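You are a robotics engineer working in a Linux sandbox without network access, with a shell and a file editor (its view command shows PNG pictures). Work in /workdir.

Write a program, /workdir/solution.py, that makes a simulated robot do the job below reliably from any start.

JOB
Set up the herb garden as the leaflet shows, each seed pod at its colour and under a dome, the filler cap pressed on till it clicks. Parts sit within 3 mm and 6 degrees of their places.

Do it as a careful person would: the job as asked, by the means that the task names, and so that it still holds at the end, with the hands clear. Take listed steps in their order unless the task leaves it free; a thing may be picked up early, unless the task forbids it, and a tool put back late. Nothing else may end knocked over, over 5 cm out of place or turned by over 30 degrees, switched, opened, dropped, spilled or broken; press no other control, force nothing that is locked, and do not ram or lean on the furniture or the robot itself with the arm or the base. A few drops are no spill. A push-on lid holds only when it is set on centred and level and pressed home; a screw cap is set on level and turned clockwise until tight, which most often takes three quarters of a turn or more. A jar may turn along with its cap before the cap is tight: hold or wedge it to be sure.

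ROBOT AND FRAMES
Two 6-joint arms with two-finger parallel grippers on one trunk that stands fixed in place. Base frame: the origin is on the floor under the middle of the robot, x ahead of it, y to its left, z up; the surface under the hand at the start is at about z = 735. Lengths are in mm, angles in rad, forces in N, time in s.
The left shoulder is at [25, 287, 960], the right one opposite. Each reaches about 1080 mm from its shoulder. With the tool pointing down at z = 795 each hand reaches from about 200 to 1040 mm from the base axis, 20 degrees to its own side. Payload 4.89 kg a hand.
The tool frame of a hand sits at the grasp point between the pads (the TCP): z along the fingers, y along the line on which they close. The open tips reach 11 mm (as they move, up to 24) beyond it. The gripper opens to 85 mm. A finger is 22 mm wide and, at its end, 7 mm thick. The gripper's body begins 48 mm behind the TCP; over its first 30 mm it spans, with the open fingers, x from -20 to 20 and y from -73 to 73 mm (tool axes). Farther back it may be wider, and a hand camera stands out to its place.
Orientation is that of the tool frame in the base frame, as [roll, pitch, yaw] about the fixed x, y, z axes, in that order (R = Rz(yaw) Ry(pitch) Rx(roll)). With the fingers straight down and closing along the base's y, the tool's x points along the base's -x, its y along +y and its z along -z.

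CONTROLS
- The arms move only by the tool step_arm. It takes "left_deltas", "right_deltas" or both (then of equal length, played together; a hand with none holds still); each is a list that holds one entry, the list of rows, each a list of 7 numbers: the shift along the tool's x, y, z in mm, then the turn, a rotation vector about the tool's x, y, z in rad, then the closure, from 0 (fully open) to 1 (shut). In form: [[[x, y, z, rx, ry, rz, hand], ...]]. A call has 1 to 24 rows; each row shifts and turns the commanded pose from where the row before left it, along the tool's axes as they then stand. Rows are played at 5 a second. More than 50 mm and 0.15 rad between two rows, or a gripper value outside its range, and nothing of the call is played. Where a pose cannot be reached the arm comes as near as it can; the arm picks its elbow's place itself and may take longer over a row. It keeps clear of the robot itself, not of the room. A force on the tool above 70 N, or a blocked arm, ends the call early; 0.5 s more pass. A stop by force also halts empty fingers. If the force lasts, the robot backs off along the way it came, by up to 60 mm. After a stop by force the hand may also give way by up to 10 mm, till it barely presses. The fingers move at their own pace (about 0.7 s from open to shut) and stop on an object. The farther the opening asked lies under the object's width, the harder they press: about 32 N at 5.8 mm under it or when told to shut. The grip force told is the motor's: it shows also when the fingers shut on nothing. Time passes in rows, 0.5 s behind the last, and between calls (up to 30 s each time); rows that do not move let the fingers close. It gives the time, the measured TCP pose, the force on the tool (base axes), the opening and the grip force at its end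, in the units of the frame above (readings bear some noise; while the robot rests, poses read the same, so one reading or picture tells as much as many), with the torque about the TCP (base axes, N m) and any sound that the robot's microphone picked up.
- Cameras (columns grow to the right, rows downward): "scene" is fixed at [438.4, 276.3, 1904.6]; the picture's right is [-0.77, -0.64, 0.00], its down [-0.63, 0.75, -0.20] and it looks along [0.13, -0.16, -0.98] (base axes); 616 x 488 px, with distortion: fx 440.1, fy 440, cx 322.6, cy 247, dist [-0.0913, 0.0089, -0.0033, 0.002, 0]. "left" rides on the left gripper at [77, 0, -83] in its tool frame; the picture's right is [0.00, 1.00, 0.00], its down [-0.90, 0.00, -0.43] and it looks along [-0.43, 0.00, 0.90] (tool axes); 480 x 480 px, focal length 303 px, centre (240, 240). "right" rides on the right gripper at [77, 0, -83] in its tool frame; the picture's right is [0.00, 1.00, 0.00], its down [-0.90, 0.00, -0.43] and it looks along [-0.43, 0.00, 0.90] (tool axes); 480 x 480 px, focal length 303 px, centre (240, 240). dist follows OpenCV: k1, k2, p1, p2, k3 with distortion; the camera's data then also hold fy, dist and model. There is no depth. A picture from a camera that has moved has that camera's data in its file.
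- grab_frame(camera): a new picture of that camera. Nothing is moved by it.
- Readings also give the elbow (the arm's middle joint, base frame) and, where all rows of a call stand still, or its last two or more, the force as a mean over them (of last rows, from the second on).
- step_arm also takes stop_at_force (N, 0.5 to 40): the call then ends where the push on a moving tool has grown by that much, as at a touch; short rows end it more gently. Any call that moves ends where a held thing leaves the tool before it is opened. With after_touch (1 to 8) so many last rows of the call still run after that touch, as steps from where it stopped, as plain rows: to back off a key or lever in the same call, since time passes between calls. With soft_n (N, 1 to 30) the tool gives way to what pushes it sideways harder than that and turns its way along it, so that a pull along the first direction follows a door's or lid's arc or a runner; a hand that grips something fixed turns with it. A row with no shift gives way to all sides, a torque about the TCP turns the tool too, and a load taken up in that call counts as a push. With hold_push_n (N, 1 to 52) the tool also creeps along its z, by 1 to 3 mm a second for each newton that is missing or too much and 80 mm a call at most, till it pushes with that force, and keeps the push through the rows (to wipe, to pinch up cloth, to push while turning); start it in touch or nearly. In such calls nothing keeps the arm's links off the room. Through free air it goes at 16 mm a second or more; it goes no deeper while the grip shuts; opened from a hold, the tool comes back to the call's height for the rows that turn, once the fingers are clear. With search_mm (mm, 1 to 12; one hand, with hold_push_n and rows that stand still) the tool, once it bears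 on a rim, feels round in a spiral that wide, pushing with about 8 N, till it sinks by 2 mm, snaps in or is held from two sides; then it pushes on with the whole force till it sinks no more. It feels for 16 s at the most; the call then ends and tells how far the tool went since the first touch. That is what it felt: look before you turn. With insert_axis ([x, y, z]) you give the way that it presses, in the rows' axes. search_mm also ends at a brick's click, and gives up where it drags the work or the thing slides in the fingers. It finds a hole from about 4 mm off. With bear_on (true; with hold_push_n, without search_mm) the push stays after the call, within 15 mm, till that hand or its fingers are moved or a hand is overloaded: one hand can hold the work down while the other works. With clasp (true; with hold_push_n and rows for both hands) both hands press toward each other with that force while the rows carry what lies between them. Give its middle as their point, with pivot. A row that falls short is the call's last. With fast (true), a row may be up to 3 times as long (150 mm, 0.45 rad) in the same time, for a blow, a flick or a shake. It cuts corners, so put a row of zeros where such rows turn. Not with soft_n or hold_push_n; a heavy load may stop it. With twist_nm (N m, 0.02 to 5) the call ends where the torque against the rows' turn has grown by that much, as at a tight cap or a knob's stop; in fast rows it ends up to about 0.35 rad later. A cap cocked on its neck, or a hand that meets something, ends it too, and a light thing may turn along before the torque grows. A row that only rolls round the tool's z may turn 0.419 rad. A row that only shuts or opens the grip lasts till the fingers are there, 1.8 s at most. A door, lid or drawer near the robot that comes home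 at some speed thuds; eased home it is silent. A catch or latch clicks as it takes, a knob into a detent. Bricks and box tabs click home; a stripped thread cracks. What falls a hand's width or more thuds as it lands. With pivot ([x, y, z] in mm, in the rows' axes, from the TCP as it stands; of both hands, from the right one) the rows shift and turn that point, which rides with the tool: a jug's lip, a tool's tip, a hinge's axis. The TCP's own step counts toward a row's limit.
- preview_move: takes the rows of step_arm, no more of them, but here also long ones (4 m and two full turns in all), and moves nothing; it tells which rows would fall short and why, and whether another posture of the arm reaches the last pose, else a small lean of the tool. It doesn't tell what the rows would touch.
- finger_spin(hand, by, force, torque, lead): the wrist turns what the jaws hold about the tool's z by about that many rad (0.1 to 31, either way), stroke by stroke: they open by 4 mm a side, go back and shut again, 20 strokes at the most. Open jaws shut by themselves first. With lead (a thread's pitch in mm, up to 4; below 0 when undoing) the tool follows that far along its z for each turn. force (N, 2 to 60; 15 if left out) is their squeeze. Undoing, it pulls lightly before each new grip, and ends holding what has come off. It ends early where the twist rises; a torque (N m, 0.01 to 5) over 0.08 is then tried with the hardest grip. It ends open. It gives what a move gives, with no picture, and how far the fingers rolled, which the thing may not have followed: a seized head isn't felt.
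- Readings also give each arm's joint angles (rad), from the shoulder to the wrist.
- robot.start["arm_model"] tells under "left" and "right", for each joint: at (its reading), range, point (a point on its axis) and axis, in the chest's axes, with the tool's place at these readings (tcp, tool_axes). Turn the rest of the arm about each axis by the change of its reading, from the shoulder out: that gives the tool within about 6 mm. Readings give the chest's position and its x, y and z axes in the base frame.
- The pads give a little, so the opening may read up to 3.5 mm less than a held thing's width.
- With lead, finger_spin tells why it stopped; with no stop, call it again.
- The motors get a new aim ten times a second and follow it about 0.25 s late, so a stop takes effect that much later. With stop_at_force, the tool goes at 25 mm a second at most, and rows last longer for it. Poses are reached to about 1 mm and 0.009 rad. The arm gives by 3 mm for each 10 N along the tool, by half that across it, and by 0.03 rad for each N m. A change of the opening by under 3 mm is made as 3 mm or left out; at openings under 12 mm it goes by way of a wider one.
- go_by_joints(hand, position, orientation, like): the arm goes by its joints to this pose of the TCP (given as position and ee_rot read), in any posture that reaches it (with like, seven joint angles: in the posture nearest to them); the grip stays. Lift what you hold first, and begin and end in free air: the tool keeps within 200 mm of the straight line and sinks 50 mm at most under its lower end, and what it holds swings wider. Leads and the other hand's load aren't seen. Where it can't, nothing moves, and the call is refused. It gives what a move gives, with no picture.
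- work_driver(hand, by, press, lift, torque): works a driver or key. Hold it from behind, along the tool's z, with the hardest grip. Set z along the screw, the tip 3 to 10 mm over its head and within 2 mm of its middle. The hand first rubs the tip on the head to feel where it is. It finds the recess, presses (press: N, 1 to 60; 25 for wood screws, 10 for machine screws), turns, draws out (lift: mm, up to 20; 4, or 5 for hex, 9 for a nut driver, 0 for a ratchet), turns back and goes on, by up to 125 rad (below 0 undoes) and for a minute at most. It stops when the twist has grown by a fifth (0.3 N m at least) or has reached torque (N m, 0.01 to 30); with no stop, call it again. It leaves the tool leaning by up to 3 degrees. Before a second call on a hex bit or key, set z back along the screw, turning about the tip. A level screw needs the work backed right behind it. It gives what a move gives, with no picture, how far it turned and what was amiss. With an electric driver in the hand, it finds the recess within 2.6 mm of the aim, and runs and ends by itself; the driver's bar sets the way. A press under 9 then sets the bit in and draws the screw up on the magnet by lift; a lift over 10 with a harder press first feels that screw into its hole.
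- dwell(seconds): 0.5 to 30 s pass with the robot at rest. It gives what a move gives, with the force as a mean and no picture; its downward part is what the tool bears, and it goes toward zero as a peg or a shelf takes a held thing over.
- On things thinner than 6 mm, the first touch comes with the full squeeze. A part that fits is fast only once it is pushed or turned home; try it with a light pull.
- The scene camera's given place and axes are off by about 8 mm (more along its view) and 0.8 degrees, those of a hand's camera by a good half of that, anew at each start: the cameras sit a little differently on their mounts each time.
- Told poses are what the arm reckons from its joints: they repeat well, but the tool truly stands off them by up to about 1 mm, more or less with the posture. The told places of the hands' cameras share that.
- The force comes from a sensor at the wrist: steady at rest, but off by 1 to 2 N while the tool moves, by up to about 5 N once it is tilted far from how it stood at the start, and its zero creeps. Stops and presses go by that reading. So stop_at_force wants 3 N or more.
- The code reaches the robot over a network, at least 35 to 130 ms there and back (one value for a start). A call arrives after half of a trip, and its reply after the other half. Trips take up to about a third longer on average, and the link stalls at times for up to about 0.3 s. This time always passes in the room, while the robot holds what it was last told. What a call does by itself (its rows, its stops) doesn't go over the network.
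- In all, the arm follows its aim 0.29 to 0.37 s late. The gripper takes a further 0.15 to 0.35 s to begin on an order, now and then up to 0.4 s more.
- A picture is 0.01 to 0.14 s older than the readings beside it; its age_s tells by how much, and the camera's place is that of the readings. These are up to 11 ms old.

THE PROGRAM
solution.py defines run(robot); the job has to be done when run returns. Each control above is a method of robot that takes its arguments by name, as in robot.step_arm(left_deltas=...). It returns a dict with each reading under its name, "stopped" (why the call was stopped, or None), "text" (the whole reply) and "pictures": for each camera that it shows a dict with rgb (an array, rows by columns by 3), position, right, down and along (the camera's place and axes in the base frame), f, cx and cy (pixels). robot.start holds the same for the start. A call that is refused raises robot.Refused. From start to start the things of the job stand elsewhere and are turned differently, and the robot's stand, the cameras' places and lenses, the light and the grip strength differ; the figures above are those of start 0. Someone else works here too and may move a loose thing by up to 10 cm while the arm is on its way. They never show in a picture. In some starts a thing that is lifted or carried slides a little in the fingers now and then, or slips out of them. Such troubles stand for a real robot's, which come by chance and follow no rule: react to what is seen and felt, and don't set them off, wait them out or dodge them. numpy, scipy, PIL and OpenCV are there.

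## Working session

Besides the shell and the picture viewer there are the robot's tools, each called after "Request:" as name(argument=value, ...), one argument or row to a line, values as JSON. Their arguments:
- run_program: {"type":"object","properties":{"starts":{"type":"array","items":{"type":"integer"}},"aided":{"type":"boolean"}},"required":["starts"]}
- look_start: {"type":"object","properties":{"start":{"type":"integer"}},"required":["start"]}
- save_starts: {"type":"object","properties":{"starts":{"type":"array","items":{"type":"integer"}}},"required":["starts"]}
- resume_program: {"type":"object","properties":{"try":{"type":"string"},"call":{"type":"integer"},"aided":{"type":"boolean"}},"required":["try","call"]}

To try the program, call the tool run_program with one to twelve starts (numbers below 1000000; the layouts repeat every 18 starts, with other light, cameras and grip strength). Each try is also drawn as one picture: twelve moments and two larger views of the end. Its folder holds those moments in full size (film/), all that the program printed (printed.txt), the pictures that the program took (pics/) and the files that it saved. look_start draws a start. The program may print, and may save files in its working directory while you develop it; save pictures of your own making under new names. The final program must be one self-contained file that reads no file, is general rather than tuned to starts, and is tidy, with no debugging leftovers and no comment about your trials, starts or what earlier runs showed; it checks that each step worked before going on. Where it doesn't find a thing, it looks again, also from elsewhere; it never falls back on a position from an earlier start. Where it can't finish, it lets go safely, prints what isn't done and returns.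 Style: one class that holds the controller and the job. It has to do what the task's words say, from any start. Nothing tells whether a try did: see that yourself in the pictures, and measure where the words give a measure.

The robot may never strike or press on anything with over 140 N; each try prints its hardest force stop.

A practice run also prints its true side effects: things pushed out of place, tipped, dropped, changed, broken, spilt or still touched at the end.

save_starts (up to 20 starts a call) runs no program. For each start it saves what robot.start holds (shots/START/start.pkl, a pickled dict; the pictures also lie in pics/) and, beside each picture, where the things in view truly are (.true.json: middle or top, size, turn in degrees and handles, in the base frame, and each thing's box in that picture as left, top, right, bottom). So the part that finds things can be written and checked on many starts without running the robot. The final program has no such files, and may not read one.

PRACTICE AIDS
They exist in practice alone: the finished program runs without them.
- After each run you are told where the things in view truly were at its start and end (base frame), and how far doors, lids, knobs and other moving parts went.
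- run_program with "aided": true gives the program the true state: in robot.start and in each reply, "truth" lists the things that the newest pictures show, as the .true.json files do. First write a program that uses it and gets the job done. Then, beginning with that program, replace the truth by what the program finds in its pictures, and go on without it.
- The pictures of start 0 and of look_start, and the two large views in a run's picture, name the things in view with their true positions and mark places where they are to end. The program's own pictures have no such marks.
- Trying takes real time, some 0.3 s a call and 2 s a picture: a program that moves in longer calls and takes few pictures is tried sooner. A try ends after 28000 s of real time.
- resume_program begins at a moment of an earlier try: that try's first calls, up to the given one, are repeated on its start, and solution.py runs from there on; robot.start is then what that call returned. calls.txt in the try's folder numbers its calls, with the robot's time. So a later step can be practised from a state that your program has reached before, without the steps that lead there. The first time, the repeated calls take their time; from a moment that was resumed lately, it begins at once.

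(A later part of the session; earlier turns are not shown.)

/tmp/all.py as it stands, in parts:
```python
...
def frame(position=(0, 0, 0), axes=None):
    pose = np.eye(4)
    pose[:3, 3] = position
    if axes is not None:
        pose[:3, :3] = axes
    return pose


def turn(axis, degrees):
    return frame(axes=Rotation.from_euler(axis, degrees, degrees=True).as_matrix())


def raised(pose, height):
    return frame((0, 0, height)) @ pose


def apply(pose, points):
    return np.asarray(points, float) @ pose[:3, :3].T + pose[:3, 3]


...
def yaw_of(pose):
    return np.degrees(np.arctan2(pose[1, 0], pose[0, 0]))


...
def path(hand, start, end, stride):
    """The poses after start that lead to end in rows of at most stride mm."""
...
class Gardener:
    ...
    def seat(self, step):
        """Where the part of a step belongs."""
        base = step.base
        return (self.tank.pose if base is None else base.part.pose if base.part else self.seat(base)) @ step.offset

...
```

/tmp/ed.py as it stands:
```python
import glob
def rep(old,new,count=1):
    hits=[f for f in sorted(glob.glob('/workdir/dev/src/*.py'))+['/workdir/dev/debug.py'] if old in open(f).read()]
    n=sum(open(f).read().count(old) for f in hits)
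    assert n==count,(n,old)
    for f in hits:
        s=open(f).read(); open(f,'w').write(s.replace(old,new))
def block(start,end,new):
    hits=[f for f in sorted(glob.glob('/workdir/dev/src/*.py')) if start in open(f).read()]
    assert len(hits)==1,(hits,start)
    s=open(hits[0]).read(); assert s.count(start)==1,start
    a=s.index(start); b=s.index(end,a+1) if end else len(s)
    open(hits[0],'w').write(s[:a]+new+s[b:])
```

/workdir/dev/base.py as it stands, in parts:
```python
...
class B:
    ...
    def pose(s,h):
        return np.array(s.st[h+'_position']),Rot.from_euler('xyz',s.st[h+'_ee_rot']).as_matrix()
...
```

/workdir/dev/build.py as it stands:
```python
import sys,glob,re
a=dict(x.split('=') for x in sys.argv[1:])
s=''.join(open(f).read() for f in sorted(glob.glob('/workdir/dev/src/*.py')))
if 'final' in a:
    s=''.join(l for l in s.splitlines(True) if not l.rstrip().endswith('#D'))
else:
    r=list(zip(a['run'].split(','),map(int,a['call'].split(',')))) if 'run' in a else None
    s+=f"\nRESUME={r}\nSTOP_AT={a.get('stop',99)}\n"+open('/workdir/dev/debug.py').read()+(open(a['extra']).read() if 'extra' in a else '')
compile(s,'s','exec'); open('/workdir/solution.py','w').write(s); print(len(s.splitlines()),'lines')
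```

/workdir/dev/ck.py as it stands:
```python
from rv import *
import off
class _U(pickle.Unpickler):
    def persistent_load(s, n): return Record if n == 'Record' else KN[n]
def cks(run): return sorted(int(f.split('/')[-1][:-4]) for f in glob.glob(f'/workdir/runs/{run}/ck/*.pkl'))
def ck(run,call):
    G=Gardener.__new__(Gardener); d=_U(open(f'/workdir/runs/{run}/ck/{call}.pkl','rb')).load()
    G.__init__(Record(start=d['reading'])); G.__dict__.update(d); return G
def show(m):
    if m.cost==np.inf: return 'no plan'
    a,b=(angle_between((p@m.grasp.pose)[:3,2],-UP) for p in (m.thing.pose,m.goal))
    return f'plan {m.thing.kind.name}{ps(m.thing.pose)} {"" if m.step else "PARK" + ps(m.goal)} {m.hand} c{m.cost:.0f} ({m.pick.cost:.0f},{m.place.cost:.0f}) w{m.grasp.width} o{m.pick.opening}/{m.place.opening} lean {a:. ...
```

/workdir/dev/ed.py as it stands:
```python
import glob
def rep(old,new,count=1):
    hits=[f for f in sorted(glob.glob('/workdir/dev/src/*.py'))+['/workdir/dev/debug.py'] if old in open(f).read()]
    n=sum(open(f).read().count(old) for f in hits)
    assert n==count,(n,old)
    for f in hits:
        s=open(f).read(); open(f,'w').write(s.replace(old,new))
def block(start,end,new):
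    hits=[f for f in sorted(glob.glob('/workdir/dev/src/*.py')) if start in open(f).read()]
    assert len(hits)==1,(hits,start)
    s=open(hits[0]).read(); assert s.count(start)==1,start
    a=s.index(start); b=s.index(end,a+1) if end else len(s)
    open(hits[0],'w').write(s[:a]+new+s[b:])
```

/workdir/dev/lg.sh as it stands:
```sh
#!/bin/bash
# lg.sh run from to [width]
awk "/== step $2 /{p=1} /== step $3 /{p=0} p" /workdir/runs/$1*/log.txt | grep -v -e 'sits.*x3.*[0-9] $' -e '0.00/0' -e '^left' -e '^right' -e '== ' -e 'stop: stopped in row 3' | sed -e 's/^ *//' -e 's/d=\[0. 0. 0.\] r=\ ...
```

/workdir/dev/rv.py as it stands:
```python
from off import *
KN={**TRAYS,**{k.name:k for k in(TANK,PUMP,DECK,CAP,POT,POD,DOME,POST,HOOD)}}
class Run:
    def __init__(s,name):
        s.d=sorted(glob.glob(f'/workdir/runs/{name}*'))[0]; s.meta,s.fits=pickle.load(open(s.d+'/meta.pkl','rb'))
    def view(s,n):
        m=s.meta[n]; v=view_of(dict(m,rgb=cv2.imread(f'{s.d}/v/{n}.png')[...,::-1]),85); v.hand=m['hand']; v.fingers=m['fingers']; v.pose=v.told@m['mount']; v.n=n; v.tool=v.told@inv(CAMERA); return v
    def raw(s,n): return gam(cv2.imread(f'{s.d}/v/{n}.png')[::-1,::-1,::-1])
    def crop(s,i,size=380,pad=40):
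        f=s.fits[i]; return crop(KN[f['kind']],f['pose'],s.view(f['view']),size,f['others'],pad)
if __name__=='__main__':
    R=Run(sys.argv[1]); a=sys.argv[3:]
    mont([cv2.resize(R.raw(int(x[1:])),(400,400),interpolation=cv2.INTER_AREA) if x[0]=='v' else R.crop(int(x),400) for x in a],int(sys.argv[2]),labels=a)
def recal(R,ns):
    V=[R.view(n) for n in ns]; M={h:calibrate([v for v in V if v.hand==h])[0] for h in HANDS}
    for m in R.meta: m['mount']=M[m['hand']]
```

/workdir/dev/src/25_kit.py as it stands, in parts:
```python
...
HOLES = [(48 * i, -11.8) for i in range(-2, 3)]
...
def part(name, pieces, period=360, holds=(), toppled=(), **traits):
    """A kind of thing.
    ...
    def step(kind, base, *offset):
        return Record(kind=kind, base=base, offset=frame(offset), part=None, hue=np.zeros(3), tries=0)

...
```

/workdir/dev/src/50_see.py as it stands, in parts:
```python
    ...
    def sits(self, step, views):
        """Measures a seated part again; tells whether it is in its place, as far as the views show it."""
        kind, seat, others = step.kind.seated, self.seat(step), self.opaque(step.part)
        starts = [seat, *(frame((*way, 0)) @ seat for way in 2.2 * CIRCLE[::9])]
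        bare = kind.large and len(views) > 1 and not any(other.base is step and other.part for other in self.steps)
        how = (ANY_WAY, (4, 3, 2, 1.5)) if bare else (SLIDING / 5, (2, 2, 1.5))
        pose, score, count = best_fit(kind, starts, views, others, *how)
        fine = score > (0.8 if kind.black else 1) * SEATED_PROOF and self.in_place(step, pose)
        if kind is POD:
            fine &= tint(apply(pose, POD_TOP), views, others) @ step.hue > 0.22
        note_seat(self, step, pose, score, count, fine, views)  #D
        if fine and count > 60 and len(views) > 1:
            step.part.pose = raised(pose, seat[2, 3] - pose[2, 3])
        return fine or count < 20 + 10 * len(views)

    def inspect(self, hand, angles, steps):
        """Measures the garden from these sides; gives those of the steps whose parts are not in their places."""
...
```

```bash
cd /workdir/dev && cat > /tmp/b.py <<'EOF'
import sys; sys.path.insert(0,'/workdir/dev')
from ck import *
A={' pot':[],' pod':[],'dome':[]}; B={' pod':[],'dome':[]}
for d in sorted(glob.glob('/workdir/runs/0[12][189]_start*'))[6:]:
    name=d.split('/')[-1]; R=Run(name)
    if name in('018_start26','018_start27','021_start46'): continue
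    m=max(R.meta[-22:],key=lambda m:sum(t['name'][-4:] in A for t in m['truth']))
    dk=[t for t in m['truth'] if t['name'].endswith('deck')][0]
    yaw=yaw_of(dict(R.meta[-1]['things'])['deck']); T=frame(dk['centre'])@turn('z',yaw); P={}
    for t in m['truth']:
        k=t['name'][-4:]
        if k in A:
            e=apply(inv(T),t['centre'])[:2]-HOLES; i=norm(e,axis=1).argmin()
            if norm(e[i])<10: P[k,i]=e[i]; A[k].append([*e[i],i])
    for (k,i),e in P.items():
        if k in B and (' pot',i) in P: B[k].append([*(e-P[' pot',i]),i])
for n,D in(('deck',A),('pot',B)):
  for k,v in D.items():
    v=np.array(v); r=norm(v[:,:2],axis=1); print(k,'rel',n,len(v),'mean',v[:,:2].mean(0),'sd',v[:,:2].std(0),'r',np.percentile(r,(50,90,98,100)),[v[v[:,2]==i,0].mean().round(1) for i in range(5) if (v[:,2]==i).any()])
EOF
python /tmp/b.py
```

```text
 pot rel deck 122 mean [ 0.18 -0.09] sd [0.68 0.76] r [0.8  1.51 2.39 3.26] [np.float64(0.1), np.float64(0.0), np.float64(0.2), np.float64(0.3), np.float64(0.3)]
 pod rel deck 103 mean [ 0.11 -0.08] sd [0.92 0.94] r [1.14 1.94 2.42 2.99] [np.float64(-0.0), np.float64(0.0), np.float64(0.2), np.float64(0.2), np.float64(1.3)]
dome rel deck 94 mean [ 0.41 -0.13] sd [0.99 0.81] r [1.14 2.02 2.3  3.26] [np.float64(0.1), np.float64(0.2), np.float64(0.5), np.float64(0.8), np.float64(0.3)]
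 pod rel pot 100 mean [-0.07  0.07] sd [0.71 0.72] r [1.   1.41 1.43 2.24] [np.float64(-0.2), np.float64(0.0), np.float64(-0.0), np.float64(-0.2), np.float64(0.6)]
dome rel pot 92 mean [ 0.27 -0.02] sd [0.69 0.52] r [1.   1.41 1.41 2.  ] [np.float64(0.0), np.float64(0.3), np.float64(0.3), np.float64(0.6), np.float64(0.1)]
```

```bash
cd /workdir/dev && cat > /tmp/e.py <<'EOF'
import sys; sys.path.insert(0,'/workdir/dev')
from ed import *
rep('''            step.part.pose = raised(pose, seat[2, 3] - pose[2, 3])
''','''            pose = raised(pose, seat[2, 3] - pose[2, 3])
            # What goes onto a small part follows its play only half way, so that the offsets do not add up.
            step.part.pose = pose if kind.large else frame((pose - seat)[:3, 3] / 2) @ seat
''')
EOF
python /tmp/e.py; c=$(grep -m1 "== step 2 " ../runs/021_start46/log.txt | awk '{print $7}'); echo $c; python build.py run=021_start46 call=$c stop=4
```

```text
87
1786 lines
```

Request:
resume_program(
  try="021_start46",
  call=87,
  aided=true,
)

```text
start 46: the program ran to its end; ended at 402 s after 97 calls; force stops 0; side effects: none; picture: runs/022_start46/film.png
truly, at the start (base frame, mm): herb garden tank middle [411.0, -22.0, 773.0], turned -89.0 degrees; water pump middle [255.0, 325.0, 761.0], turned -79.0 degrees; planting deck middle [468.0, 283.0, 751.0], turned -91.0 degrees; net pot middle [354.0, 391.0, 765.0], turned -91.0 degrees; basil seed pod middle [370.0, -383.0, 769.0], turned -88.0 degrees; sprouting dome middle [303.0, -226.0, 757.0], turned -88.0 degrees; net pot middle [353.0, 339.0, 765.0], turned -91.0 degrees; chives seed pod middle [365.0, -224.0, 769.0], turned -88.0 degrees; sprouting dome middle [269.0, -280.0, 757.0], turned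 -88.0 degrees; net pot middle [351.0, 286.0, 765.0], turned -91.0 degrees; dill seed pod middle [400.0, -322.0, 769.0], turned -83.0 degrees; sprouting dome middle [307.0, -332.0, 757.0], turned -88.0 degrees; net pot middle [279.0, 249.0, 765.0], turned -80.0 degrees; mint seed pod middle [372.0, -435.0, 769.0], turned -88.0 degrees; sprouting dome middle [272.0, -386.0, 757.0], turned -88.0 degrees; net pot middle [349.0, 180.0, 765.0], turned -91.0 degrees
truly, at the end (base frame, mm): herb garden tank middle [411.0, -22.0, 773.0], turned -89.0 degrees; planting deck middle [398.0, -23.0, 817.0], turned -89.0 degrees; basil seed pod middle [370.0, -383.0, 769.0], turned -88.0 degrees; sprouting dome middle [303.0, -226.0, 757.0], turned -88.0 degrees; net pot middle [353.0, 339.0, 765.0], turned -91.0 degrees; chives seed pod middle [365.0, -224.0, 769.0], turned -88.0 degrees; sprouting dome middle [269.0, -280.0, 757.0], turned -88.0 degrees; net pot middle [351.0, 286.0, 765.0], turned -91.0 degrees; dill seed pod middle [400.0, -322.0, 769.0], turned -83.0 degrees; sprouting dome middle [307.0, -332.0, 757.0], turned -88.0 degrees; net pot middle [279.0, 249.0, 765.0], turned -80.0 degrees; mint seed pod middle [372.0, -435.0, 769.0], turned -88.0 degrees; sprouting dome middle [272.0, -386.0, 757.0], turned -88.0 degrees; net pot middle [386.0, -24.0, 797.0], turned -104.0 degrees; chilli seed pod middle [367.0, -277.0, 769.0], turned -88.0 degrees; sprouting dome middle [310.0, -437.0, 757.0], turned -88.0 degrees
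```

```bash
cd /workdir/dev && ./lg.sh 022_start46 2 3 130
```

```text
plan filler cap(287.9,173.3,739.6 y-0.4 t0.0) left c17 (13,4) w33 o42/49 lean 24/24
register v2 0.61/1164 d=[-0.4 -0.1 0.3] yaw 0.05
sits#1 deck 1 v2x3 0.66/1281 d=[-0.2 -0.3 3.1] y0.2 t3.6 BAD
register v7 0.62/1839 d=[ 0. -0. 0.2] yaw 0.02
sits#2 pump 0 v7x5 0.67/16 d=[0.1 2.2 0. ] y-0.1 t0.0 
sits#3 deck 1 v7x5 0.64/2132 d=[-0.2 -0.4 2.8] y0.2 t3.7 BAD
LOST deck (396.5,-22.6,805.5 y-88.7 t0.0)
MISHAP the deck does not sit right
found deck (396.1,-22.2,809.5 y-88.6 t3.1) 0.71
plan deck(396.1,-22.2,809.5 y-88.6 t3.1) right c4 (2,2) w26 o42/42 lean 3/0
register v15 0.73/1031 d=[1.1 0.1 0.9] yaw -0.12
plan deck(396.1,-22.2,809.5 y-88.6 t3.1) right c4 (2,2) w26 o42/42 lean 3/0
confirm#5 deck v16 0.76/515 d=[0.2 0. 0. ] r=[ 0. -0. -0.] TRUE d=[-0.5 0.1 1.2] t3
grip True 26.0 27.3 [-0.2 -0.3 0.2]
hold 0.65 gain 0.12 moved 1.1 d=[-0.2 -0.1 -0.3] r=[ 0.2 0.2 -0.2]
held#6 deck v17 0.77/329 TRUE d=[-0.3 -0.3 1.5] t3
hold 0.80 gain 0.00 moved 0.7 d=[ 0.1 0.1 -0.4] r=[ 0. -0.5 -0. ]
held#7 deck v18 0.80/329 TRUE d=[-0.4 -0.6 1.7] t0
register v18 0.81/35 d=[-0.1 0. -0.1] yaw 0.00
aim [ 0.07 -0.14 20.59] 26.0
touch 0.6 [0. 0.1] [ 0. 0. -0.2] 26.0 27.1
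sits#8 deck 1 v19x1 0.79/428 d=[0.3 0.3 0. ] y0.1 t0.0 
plan filler cap(287.9,173.3,739.6 y-0.4 t0.0) left c18 (15,4) w33 o42/49 lean 24/24
register v22 0.62/1156 d=[-0.4 -0.1 -0.6] yaw 0.05
plan filler cap(287.9,173.3,739.6 y-0.4 t0.0) left c17 (13,4) w33 o42/49 lean 24/24
confirm#11 filler cap v23 0.82/36 d=[ 0.3 -0.1 0.2] r=[-0. 0. 0.]
grip True 32.9 32.1 [1.2 0.2 0.6]
hold 0.82 gain -0.00 moved 0.0 d=[-0. -0. 0.] r=[ 0. -0. -0.]
held#12 filler cap v24 0.70/38 
hold 0.59 gain 0.07 moved 0.5 d=[ 0.4 -0.2 0.1] r=[ 0. -0.3 -0. ]
held#13 filler cap v25 0.44/38 
register v25 0.68/498 d=[ 0.1 0.2 -0. ] yaw -0.00
aim [-11.31 0.29 24.47] 32.9
touch 0.7 [ 0.5 -0.9] [0.4 0.7 2.7] 32.9 32.4
cap#14 filler cap v26 0.57/44 d=[-0. 0. -0.5] r=[0. 0. 0.]
press 0.0 1.1 [-0.1 0.6 3.2] 
press 2.5 0.9 [-1. 1.3 9.3] 
press 5.0 0.7 [-2. 2.3 14.5] 
heard 161 snap
press 7.5 -0.2 [-3.7 3.8 17.7] snap
sits#15 filler cap 2 v27x1 0.80/58 d=[ 0.7 -0.2 -0. ] y0.0 t0.5 
```

```bash
cd /workdir/dev && python build.py final=1 && wc -l ../solution.py && sed -n 1,420p ../solution.py
```

```text
1682 lines
1682 ../solution.py
"""Sets up the herb garden: pump, deck, filler cap, net pots, seed pods, domes, lamp post, lamp hood.

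The hand cameras calibrate themselves on a survey of the table. Each part is found by fitting the edges
of its model to the pictures, taken by the grasp that leaves the most room at both ends of its way,
measured again in the fingers, lowered by touch and checked in its place.
"""
from contextlib import suppress
from functools import lru_cache
from itertools import combinations

import cv2
import numpy as np
from numpy.linalg import inv, norm
from scipy.optimize import least_squares, linear_sum_assignment
from scipy.spatial import ConvexHull
from scipy.spatial.transform import Rotation

UP = np.array([0.0, 0.0, 1.0])
CIRCLE = np.array([(np.cos(a), np.sin(a)) for a in np.radians(np.arange(0, 360, 10))])
HANDS, OTHER = {'left': 1, 'right': -1}, {'left': 'right', 'right': 'left'}
NOTHING = np.zeros((0, 16))


class Record:
    """A bundle of named values."""

    def __init__(self, **values):
        self.__dict__.update(values)


class Mishap(Exception):
    """A step did not work; the message says how."""


def cost_of(option):
    return option.cost


# ---------------------------------------------------------------- poses (4 x 4 matrices, mm)

def unit(v):
    return v / (np.linalg.norm(v, axis=-1, keepdims=True) + 1e-12)


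def frame(position=(0, 0, 0), axes=None):
    pose = np.eye(4)
    pose[:3, 3] = position
    if axes is not None:
        pose[:3, :3] = axes
    return pose


def turn(axis, degrees):
    return frame(axes=Rotation.from_euler(axis, degrees, degrees=True).as_matrix())


def raised(pose, height):
    return frame((0, 0, height)) @ pose


def apply(pose, points):
    return np.asarray(points, float) @ pose[:3, :3].T + pose[:3, 3]


def nudged(pose, twist, pivot):
    """The pose shifted by twist[:3] and turned by the rotation vector twist[3:] about a point."""
    axes = Rotation.from_rotvec(twist[3:]).as_matrix()
    return frame(pivot + twist[:3] - axes @ pivot, axes) @ pose


def angle_between(a, b):
    return np.degrees(np.arccos(np.clip(unit(a) @ unit(b), -1, 1)))


def tilt_of(pose):
    return angle_between(pose[:3, 2], UP)


def yaw_of(pose):
    return np.degrees(np.arctan2(pose[1, 0], pose[0, 0]))


def spacing(one, two):
    return norm(one[:3, 3] - two[:3, 3])


def middle_of(thing):
    return apply(thing.pose, thing.kind.middle)


def tool_down(position, yaw=0, lean=0):
    """Tool pose with the fingers down and the camera facing yaw; lean swings the fingers that way."""
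    return frame(position) @ turn('z', yaw) @ turn('y', 180 - lean)


def grid(*axes):
    return np.stack(np.meshgrid(*axes, indexing='ij'), -1).reshape(-1, len(axes)).astype(float)


# ---------------------------------------------------------------- shapes
# A piece is (solids, edges). A solid is a box or a cylinder: middle, half sizes, is round, nine axes' entries.
# An edge sample is a point, the normals of the two faces that meet there, and how squarely both faces
# must be seen for it to show where it is not part of the outline.
MARK, SHARP, SMOOTH = 0.0, 0.15, 1.0


def straight_edge(a, b, normal_1, normal_2, sort=SHARP):
    a, b = np.array(a, float), np.array(b, float)
    length = np.linalg.norm(b - a)
    count = int(min(length / 2.9, 8 + length / 9.7)) + 1
    return [[*(a + (b - a) * (i + 0.5) / count), *normal_1, *normal_2, sort] for i in range(count)]


def outline(x, y, width, depth, z, facing=1, outward=1, sort=SHARP):
    """Edges round a level rectangle."""
    edges = []
    for nx, ny in ((1, 0), (0, 1), (-1, 0), (0, -1)):
        ends = [(x + (nx - s * ny) * width / 2, y + (ny + s * nx) * depth / 2, z) for s in (-1, 1)]
        edges += straight_edge(*ends, (0, 0, facing), (nx * outward, ny * outward, 0), sort)
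    return edges


def solid(x, y, width, depth, low, high, is_round=False):
    return [x, y, (low + high) / 2, width / 2, depth / 2, (high - low) / 2, is_round, *np.eye(3).ravel()]


def block(x, y, width, depth, low, high):
    edges = outline(x, y, width, depth, high) + outline(x, y, width, depth, low, -1)
    for sx, sy in grid((-1, 1), (-1, 1)):
        corner = (x + sx * width / 2, y + sy * depth / 2)
        edges += straight_edge((*corner, low), (*corner, high), (sx, 0, 0), (0, sy, 0))
    return [solid(x, y, width, depth, low, high)], edges


def walls(x, y, width, depth, low, high, thickness):
    """A rectangular tube of these outer sizes."""
    solids = []
    for side in (-0.5, 0.5):
        solids += [solid(x + side * (width - thickness), y, thickness, depth, low, high),
                   solid(x, y + side * (depth - thickness), width, thickness, low, high)]
    mouth = outline(x, y, width - 2 * thickness, depth - 2 * thickness, high, outward=-1, sort=MARK)
    return solids, block(x, y, width, depth, low, high)[1] + mouth


def hole(x, y, radius, z):
    return [], [[x + radius * c, y + radius * s, z, 0, 0, 1, -c, -s, 0, MARK] for c, s in CIRCLE]


def lathe(x, y, profile):
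    """A solid of revolution from (radius, height) pairs, listed from the foot up."""
    profile = np.array(profile, float)
    steps = np.diff(profile, axis=0)
    normals = np.vstack([(0, -1), unit(np.c_[steps[:, 1], -steps[:, 0]]), (0, 1)])
    solids, edges = [], []
    for (radius, z), below, above in zip(profile, normals, normals[1:]):
        edges += [[*((x, y) + radius * out), z, *(below[0] * out), below[1], *(above[0] * out), above[1],
                   SHARP if below @ above < 0.5 else SMOOTH] for out in CIRCLE]
    for (r0, z0), (r1, z1), (across, up) in zip(profile, profile[1:], normals[1:]):
        if z1 > z0:
            solids.append(solid(x, y, 2 * min(r0, r1), 2 * min(r0, r1), z0, z1, True))
            for one, two in zip(CIRCLE, np.roll(CIRCLE, 1, axis=0)):
                out = unit(one + two)
                edges += straight_edge((*((x, y) + r0 * out), z0), (*((x, y) + r1 * out), z1),
                                       (*(across * one), up), (*(across * two), up), SMOOTH)
    return solids, edges


def shape(pieces, clear=False, **traits):
    """A rigid body made of these pieces; clear tells whether one sees through it."""
    solids = np.array([row for piece in pieces for row in piece[0]], float).reshape(-1, 16)
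    edges = np.array([row for piece in pieces for row in piece[1]], float)
    low, high = edges[:, :3].min(0), edges[:, :3].max(0)
    points = edges[np.unique(np.round(edges[:, :3] / 4), axis=0, return_index=True)[1], :3]
    return Record(solids=solids, edges=edges, points=points, middle=(low + high) / 2, size=high - low, clear=clear,
                  **traits)


def with_edges(kind, edges, **changes):
    return Record(**vars(kind) | changes | {'edges': edges})


def placed(solids, pose):
    axes = pose[:3, :3] @ solids[:, 7:].reshape(-1, 3, 3)
    return np.c_[apply(pose, solids[:, :3]), solids[:, 3:7], axes.reshape(-1, 9)]


def grown(solids, margin):
    return np.c_[solids[:, :3], solids[:, 3:6] + margin, solids[:, 6:]]


def as_piece(kind, pose):
    """A shape in this pose, as a piece of a larger one."""
    edges, axes = kind.edges, pose[:3, :3].T
    return placed(kind.solids, pose), np.c_[apply(pose, edges[:, :3]), edges[:, 3:6] @ axes, edges[:, 6:9] @ axes, edges[:, 9]]


def in_solid_axes(solids, points):
    return (points[None] - solids[:, None, :3]) @ solids[:, 7:].reshape(-1, 3, 3)


def gaps(solids, points):
    """Signed distance of each of the placed solids (rows) from each of the points (columns)."""
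    local = np.abs(in_solid_axes(solids, points))
    is_round = solids[:, 6] > 0
    local[is_round, :, 0] = np.hypot(local[is_round, :, 0], local[is_round, :, 1])
    local[is_round, :, 1] = 0
    x, y, z = np.moveaxis(local - solids[:, None, 3:6], -1, 0)
    outside = np.sqrt(np.maximum(x, 0) ** 2 + np.maximum(y, 0) ** 2 + np.maximum(z, 0) ** 2)
    return outside + np.minimum(np.maximum(np.maximum(x, y), z), 0)


def nearby(solids, points, margin):
    """Those of the placed solids that may come within the margin of the points."""
    extent = (np.abs(solids[:, 7:].reshape(-1, 3, 3)) @ solids[:, 3:6, None])[..., 0] + margin
    low, high = points.min(0, initial=np.inf), points.max(0, initial=-np.inf)
    return solids[((solids[:, :3] + extent > low) & (solids[:, :3] - extent < high)).all(1)]


def distances(solids, points, limit):
    """Signed distance of each point from the nearest of the placed solids, up to a limit."""
    return gaps(nearby(solids, points, limit), points).min(0, initial=limit)


def hidden(solids, points, eye):
    """Which of the points have one of the placed solids between them and the eye."""
    if not len(solids) or not len(points):
        return np.zeros(len(points), bool)
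    start = in_solid_axes(solids, points)
    way = in_solid_axes(solids, eye[None]) - start + 1e-9
    half = solids[:, None, 3:6] - 0.3
    crossings = np.stack([(-half - start) / way, (half - start) / way])
    enter, leave = crossings.min(0).max(-1), crossings.max(0).min(-1)
    a = (way[..., :2] ** 2).sum(-1)
    b = (way[..., :2] * start[..., :2]).sum(-1)
    root = np.sqrt(np.maximum(b * b - a * ((start[..., :2] ** 2).sum(-1) - half[..., 0] ** 2), 0))
    is_round = solids[:, 6:7] > 0
    enter = np.where(is_round, np.maximum(enter, (-b - root) / a), enter)
    leave = np.where(is_round, np.minimum(leave, (-b + root) / a), leave)
    return (np.maximum(enter, 0) < np.minimum(leave, 1)).any(0)


# ---------------------------------------------------------------- the robot
WIDE_OPEN = 85
ROOMY, EXTRA_MOVE, LAST_RESORT = 36, 15, 1000
SHOULDER = np.array([60, 420, 960])
CAMERA = frame((77.3, 0.4, -83.4)) @ turn('y', -25.5) @ turn('z', 90)
CLEAR_SIGHT = np.array([-0.24, 0, 0.97])
ALL_SIDES = ((0, 15), (90, 10), (0, -12), (0, -33), (-90, 10))
THREE_SIDES = ((0, -33), (-80, 15), (0, 10))
TABLE_TOP = np.array([solid(0, 0, 4000, 4000, -100, 0)])
BEAM = np.array([solid(0, 0, 350, 960, 600, 800)])


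def tip_reach(opening):
    """How far the fingertips stand beyond the TCP: they swing forward as they close."""
    return np.sqrt(57 ** 2 - (opening / 2 - 6.3) ** 2) - 33


@lru_cache(None)
def hand_shape(opening):
    """The gripper in the tool frame. Its body and camera are drawn a little too large."""
    tip = tip_reach(opening)
    fingers = [block(0, side * (opening + inner + outer) / 2, width, outer - inner, tip - back, tip - front)
               for width, inner, outer, back, front in ((22, 0, 8, 5, 0), (22, 0, 11, 10, 5), (22, 0, 13, 40, 10),
                                                        (30, 0, 24, 46, 40), (38, -4, 33, 70, 46)) for side in (-1, 1)]
    fingers.append(block(0, 0, 40, 128 + opening / 5, -100, -48))
    body = [block(0, 0, 80, 80, -190, -90), block(70, 0, 72, 38, -130, -75), block(-43, 0, 32, 42, -130, -77)]
    return shape(fingers + body, fingers=grown(shape(fingers).solids, 1.5))


def open_pads():
    """The edges that the two wide-open finger pads show to the hand's camera, in the tool frame."""
    pieces = []
    for side in (-1, 1):
        ends = (((11, 44.13, -25.4), (11, 44.13, 6)), ((11, 49.31, -25.4), (11, 49.31, 6)),
                ((11, 45, -26.37), (11, 48.4, -26.37)), ((11, 45, 7.73), (11, 48.4, 7.73)),
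                ((-11, 42.77, -25.4), (-11, 42.77, 6)), ((-6, 42.77, 11.2), (6, 42.77, 11.2)))
        for a, b in np.array(ends) * (1, side, 1):
            sight = unit(CAMERA[:3, 3] - (a + b) / 2)
            normal = unit(np.cross(sight, b - a))
            pieces.append(([], straight_edge(a, b, normal, np.cross(unit(b - a), normal), -1)))
    return shape(pieces)


def arm(hand, tool):
    """The arm's posture at a tool pose: the wrist's links, its roll, its stretch, and the space left to the robot."""
    side, wrist = HANDS[hand], apply(tool, (0, 0, -242))
    base = SHOULDER * (1, side, 1)
    offset = wrist - base
    heading = np.arctan2(offset[1], offset[0]) + side * np.arcsin(134 / max(norm(offset[:2]), 134))
    out = np.array([np.cos(heading), np.sin(heading), 0])
    across = np.array([-out[1], out[0], 0])
    link = unit(np.cross(tool[:3, 2], across))
    offset -= 100 * link
    stretch = np.hypot(offset @ out, offset[2]) * (offset @ out > 40)
    space = min(stretch - 205, norm(apply(tool, CAMERA[:3, 3]) - base + 180 * side * across) - 140,
                norm(wrist[:2] - base[:2] * (1, -1)) - 330)
    return Record(link=link, roll=np.arctan2(link @ tool[:3, 1], -link @ tool[:3, 0]), stretch=stretch, space=space,
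                  joints=wrist - np.outer((0, 50, 100, 100, 100), link) + np.outer((0, 0, 0, 65, 130), side * across))


def leaning(tool):
    lean = angle_between(tool[:3, 2], -UP)
    return (lean / 14) ** 2 if lean < 58 else np.inf


def strain(hand, tool):
    """How awkward a tool pose is for the arm; infinite where it is out of reach."""
    posture = arm(hand, tool)
    if posture.space < 0 or posture.stretch > 808 or abs(posture.roll) > 2.93:
        return np.inf
    return leaning(tool) + (posture.roll / 2) ** 2 + ((posture.stretch - 505) / 270) ** 12


def sweep(hand, start, end, count):
    """Poses from start to end that keep clear of the robot; the wrist rolls the way round that its range allows."""
    first, last = arm(hand, start), arm(hand, end)
    poses = np.linspace(start, end, count + 1)
    for pose, (roll, space) in zip(poses, np.linspace((first.roll, first.space), (last.roll, last.space), count + 1)):
        z = pose[:3, 2] = unit(pose[:3, 2])
        while (posture := arm(hand, pose)).space < min(space, 70) - 1:
            pose[0, 3] += 1
        x = pose[:3, 0] = -posture.link * np.cos(roll) - np.cross(z, posture.link) * np.sin(roll)
        pose[:3, 1] = np.cross(z, x)
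    return poses


def rows_along(poses):
    """The shifts and turns that lead from each pose to the next."""
    steps = inv(poses[:-1]) @ poses[1:]
    return np.c_[steps[:, :3, 3], Rotation.from_matrix(steps[:, :3, :3]).as_rotvec()]


def path(hand, start, end, stride):
    """The poses after start that lead to end in rows of at most stride mm."""
    count = 1
    while True:
        poses = sweep(hand, start, end, count)
        rows = rows_along(poses)
        excess = max(norm(rows[:, :3], axis=1).max() / stride, norm(rows[:, 3:], axis=1).max() / 0.145)
        if excess <= 1:
            return poses[1:]
        count = int(count * excess) + 1


def viewpoint(hand, target, distance, yaw, lean, lowest):
    """A tool pose within reach, no lower than lowest, from which the camera has the target clear of the fingers."""
    tool = tool_down((0, 0, 0), yaw, lean)
    sight, camera = apply(tool, CLEAR_SIGHT), apply(tool, CAMERA[:3, 3])
    distance = max(distance, (target[2] - camera[2] - lowest) / sight[2])
    tool[:3, 3] = target - distance * sight - camera
    outward = unit(np.array([max(target[0] - 60, 200), target[1] - 420 * HANDS[hand]]))
    for _ in range(40):
        posture = arm(hand, tool)
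        tool[:2, 3] += 10 * outward * (int(posture.space < 30) - int(posture.stretch > 795))
    return tool


def footprint(hand, tool):
    """Points along an arm and its hand, seen from above."""
    corners = np.vstack([SHOULDER * (1, HANDS[hand], 1), arm(hand, tool).joints[::-1], (tool @ CAMERA)[:3, 3], tool[:3, 3]])
    return np.linspace(corners[:-1, :2], corners[1:, :2], 10).reshape(-1, 2)


def crowding(hand, tool, opening, room):
    """How closely the hand comes to the solids and the edge points of a room; infinite where it would touch."""
    body = hand_shape(opening)
    points = apply(tool, body.points)
    close = room.points[((room.points > points.min(0) - 12) & (room.points < points.max(0) + 12)).all(1)]
    points = points[points[:, 2] < close[:, 2].max(initial=points[:, 2].min()) + 12]
    clearances = np.r_[gaps(nearby(room.solids, points, 12), points).min(1),
                       distances(placed(body.solids, tool), close, 12).min(initial=12),
                       distances(room.solids, arm(hand, tool).joints, 82).min() - 70,
                       distances(room.furniture, apply(tool, body.points[::9]), 32).min() - 20]
    return np.inf if clearances.min() < 0.8 else np.maximum(30 / clearances ** 2 - 0.2, 0).sum()


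def side_viewpoint(holder, tool, target, lowest, room):
    """Where the free hand, clear of the other arm, sees a target across that one's line of sight; None if nowhere."""
    hand, taken, found = OTHER[holder], footprint(holder, tool), [Record(pose=None, cost=60)]
    for yaw, lean, distance in grid(ALL_ROUND, (20, 35, 50), (360, 440)):
        pose = viewpoint(hand, target, distance, yaw, lean, lowest)
        sight, own_sight = (target - (each @ CAMERA)[:3, 3] for each in (pose, tool))
        clear = norm(footprint(hand, pose)[:, None] - taken, axis=2).min() > 170
        if clear and angle_between(sight, pose[:3, :3] @ CLEAR_SIGHT) < 8:
            alike = abs(unit(sight) @ unit(own_sight)) - abs(unit(sight) @ tool[:3, 1])
            cost = strain(hand, pose) + crowding(hand, pose, WIDE_OPEN, room) + 30 * alike + norm(sight) / 15
            found.append(Record(pose=pose, cost=cost))
    return min(found, key=cost_of).pose


# ---------------------------------------------------------------- the kit
# A part's origin lies in the middle of its underside, with z up as it is to sit.
HOLES = [(48 * i, -11.8) for i in range(-2, 3)]
STRIP = grid(np.arange(-14, 15, 2), (-41, -40, -39), [5.5])
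TRAY_FLOOR, CAP_STROKE, SEATED_PROOF, PATIENCE = 4, 1.4, 0.35, 12
POD_TOP = np.array([(radius * c, radius * s, z) for radius, z in ((8.5, 60), (11.3, 53)) for c, s in CIRCLE])
ALL_ROUND, ACROSS_Y, ACROSS_X = range(0, 360, 15), (0, 180), (90, 270)
STEEP, SLANTED = (0, -12, 12, -24, 24), (0, -12, 12, -24, 24, -36, 36, -45, 45)


def grasps(spot, width, azimuths, leans=STEEP, cost=0.0):
    """Ways to hold a part that is this wide, with the fingertips reaching down to the origin of the frame spot."""
    found = []
    for azimuth, lean in grid(azimuths, leans):
        aside = np.clip(lean / 7, -6, 6)
        tips = tool_down(UP * (11 - abs(aside)) * abs(np.sin(np.radians(lean))), azimuth, lean)
        found.append(Record(pose=spot @ tips @ frame((-aside, 0, -tip_reach(width))), width=width, cost=cost))
    return found


def side_grasps(height, width, depth, faces, cost=0.0):
    """Ways to hold a part from its side, with the fingertips reaching this far past its axis."""
    spots = [frame(UP * height) @ turn('z', face) @ turn('y', 90) @ frame(-UP * depth) for face in faces]
    return [grasp for spot in spots for grasp in grasps(spot, width, ACROSS_Y, SLANTED + (-54,), cost)]


def end_grasps(length, depth):
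    """Ways to hold a lying round part between its two ends."""
    spots = [frame(UP * length / 2) @ turn('z', face) @ turn('y', 90) @ frame(-UP * depth) for face in ACROSS_Y]
```

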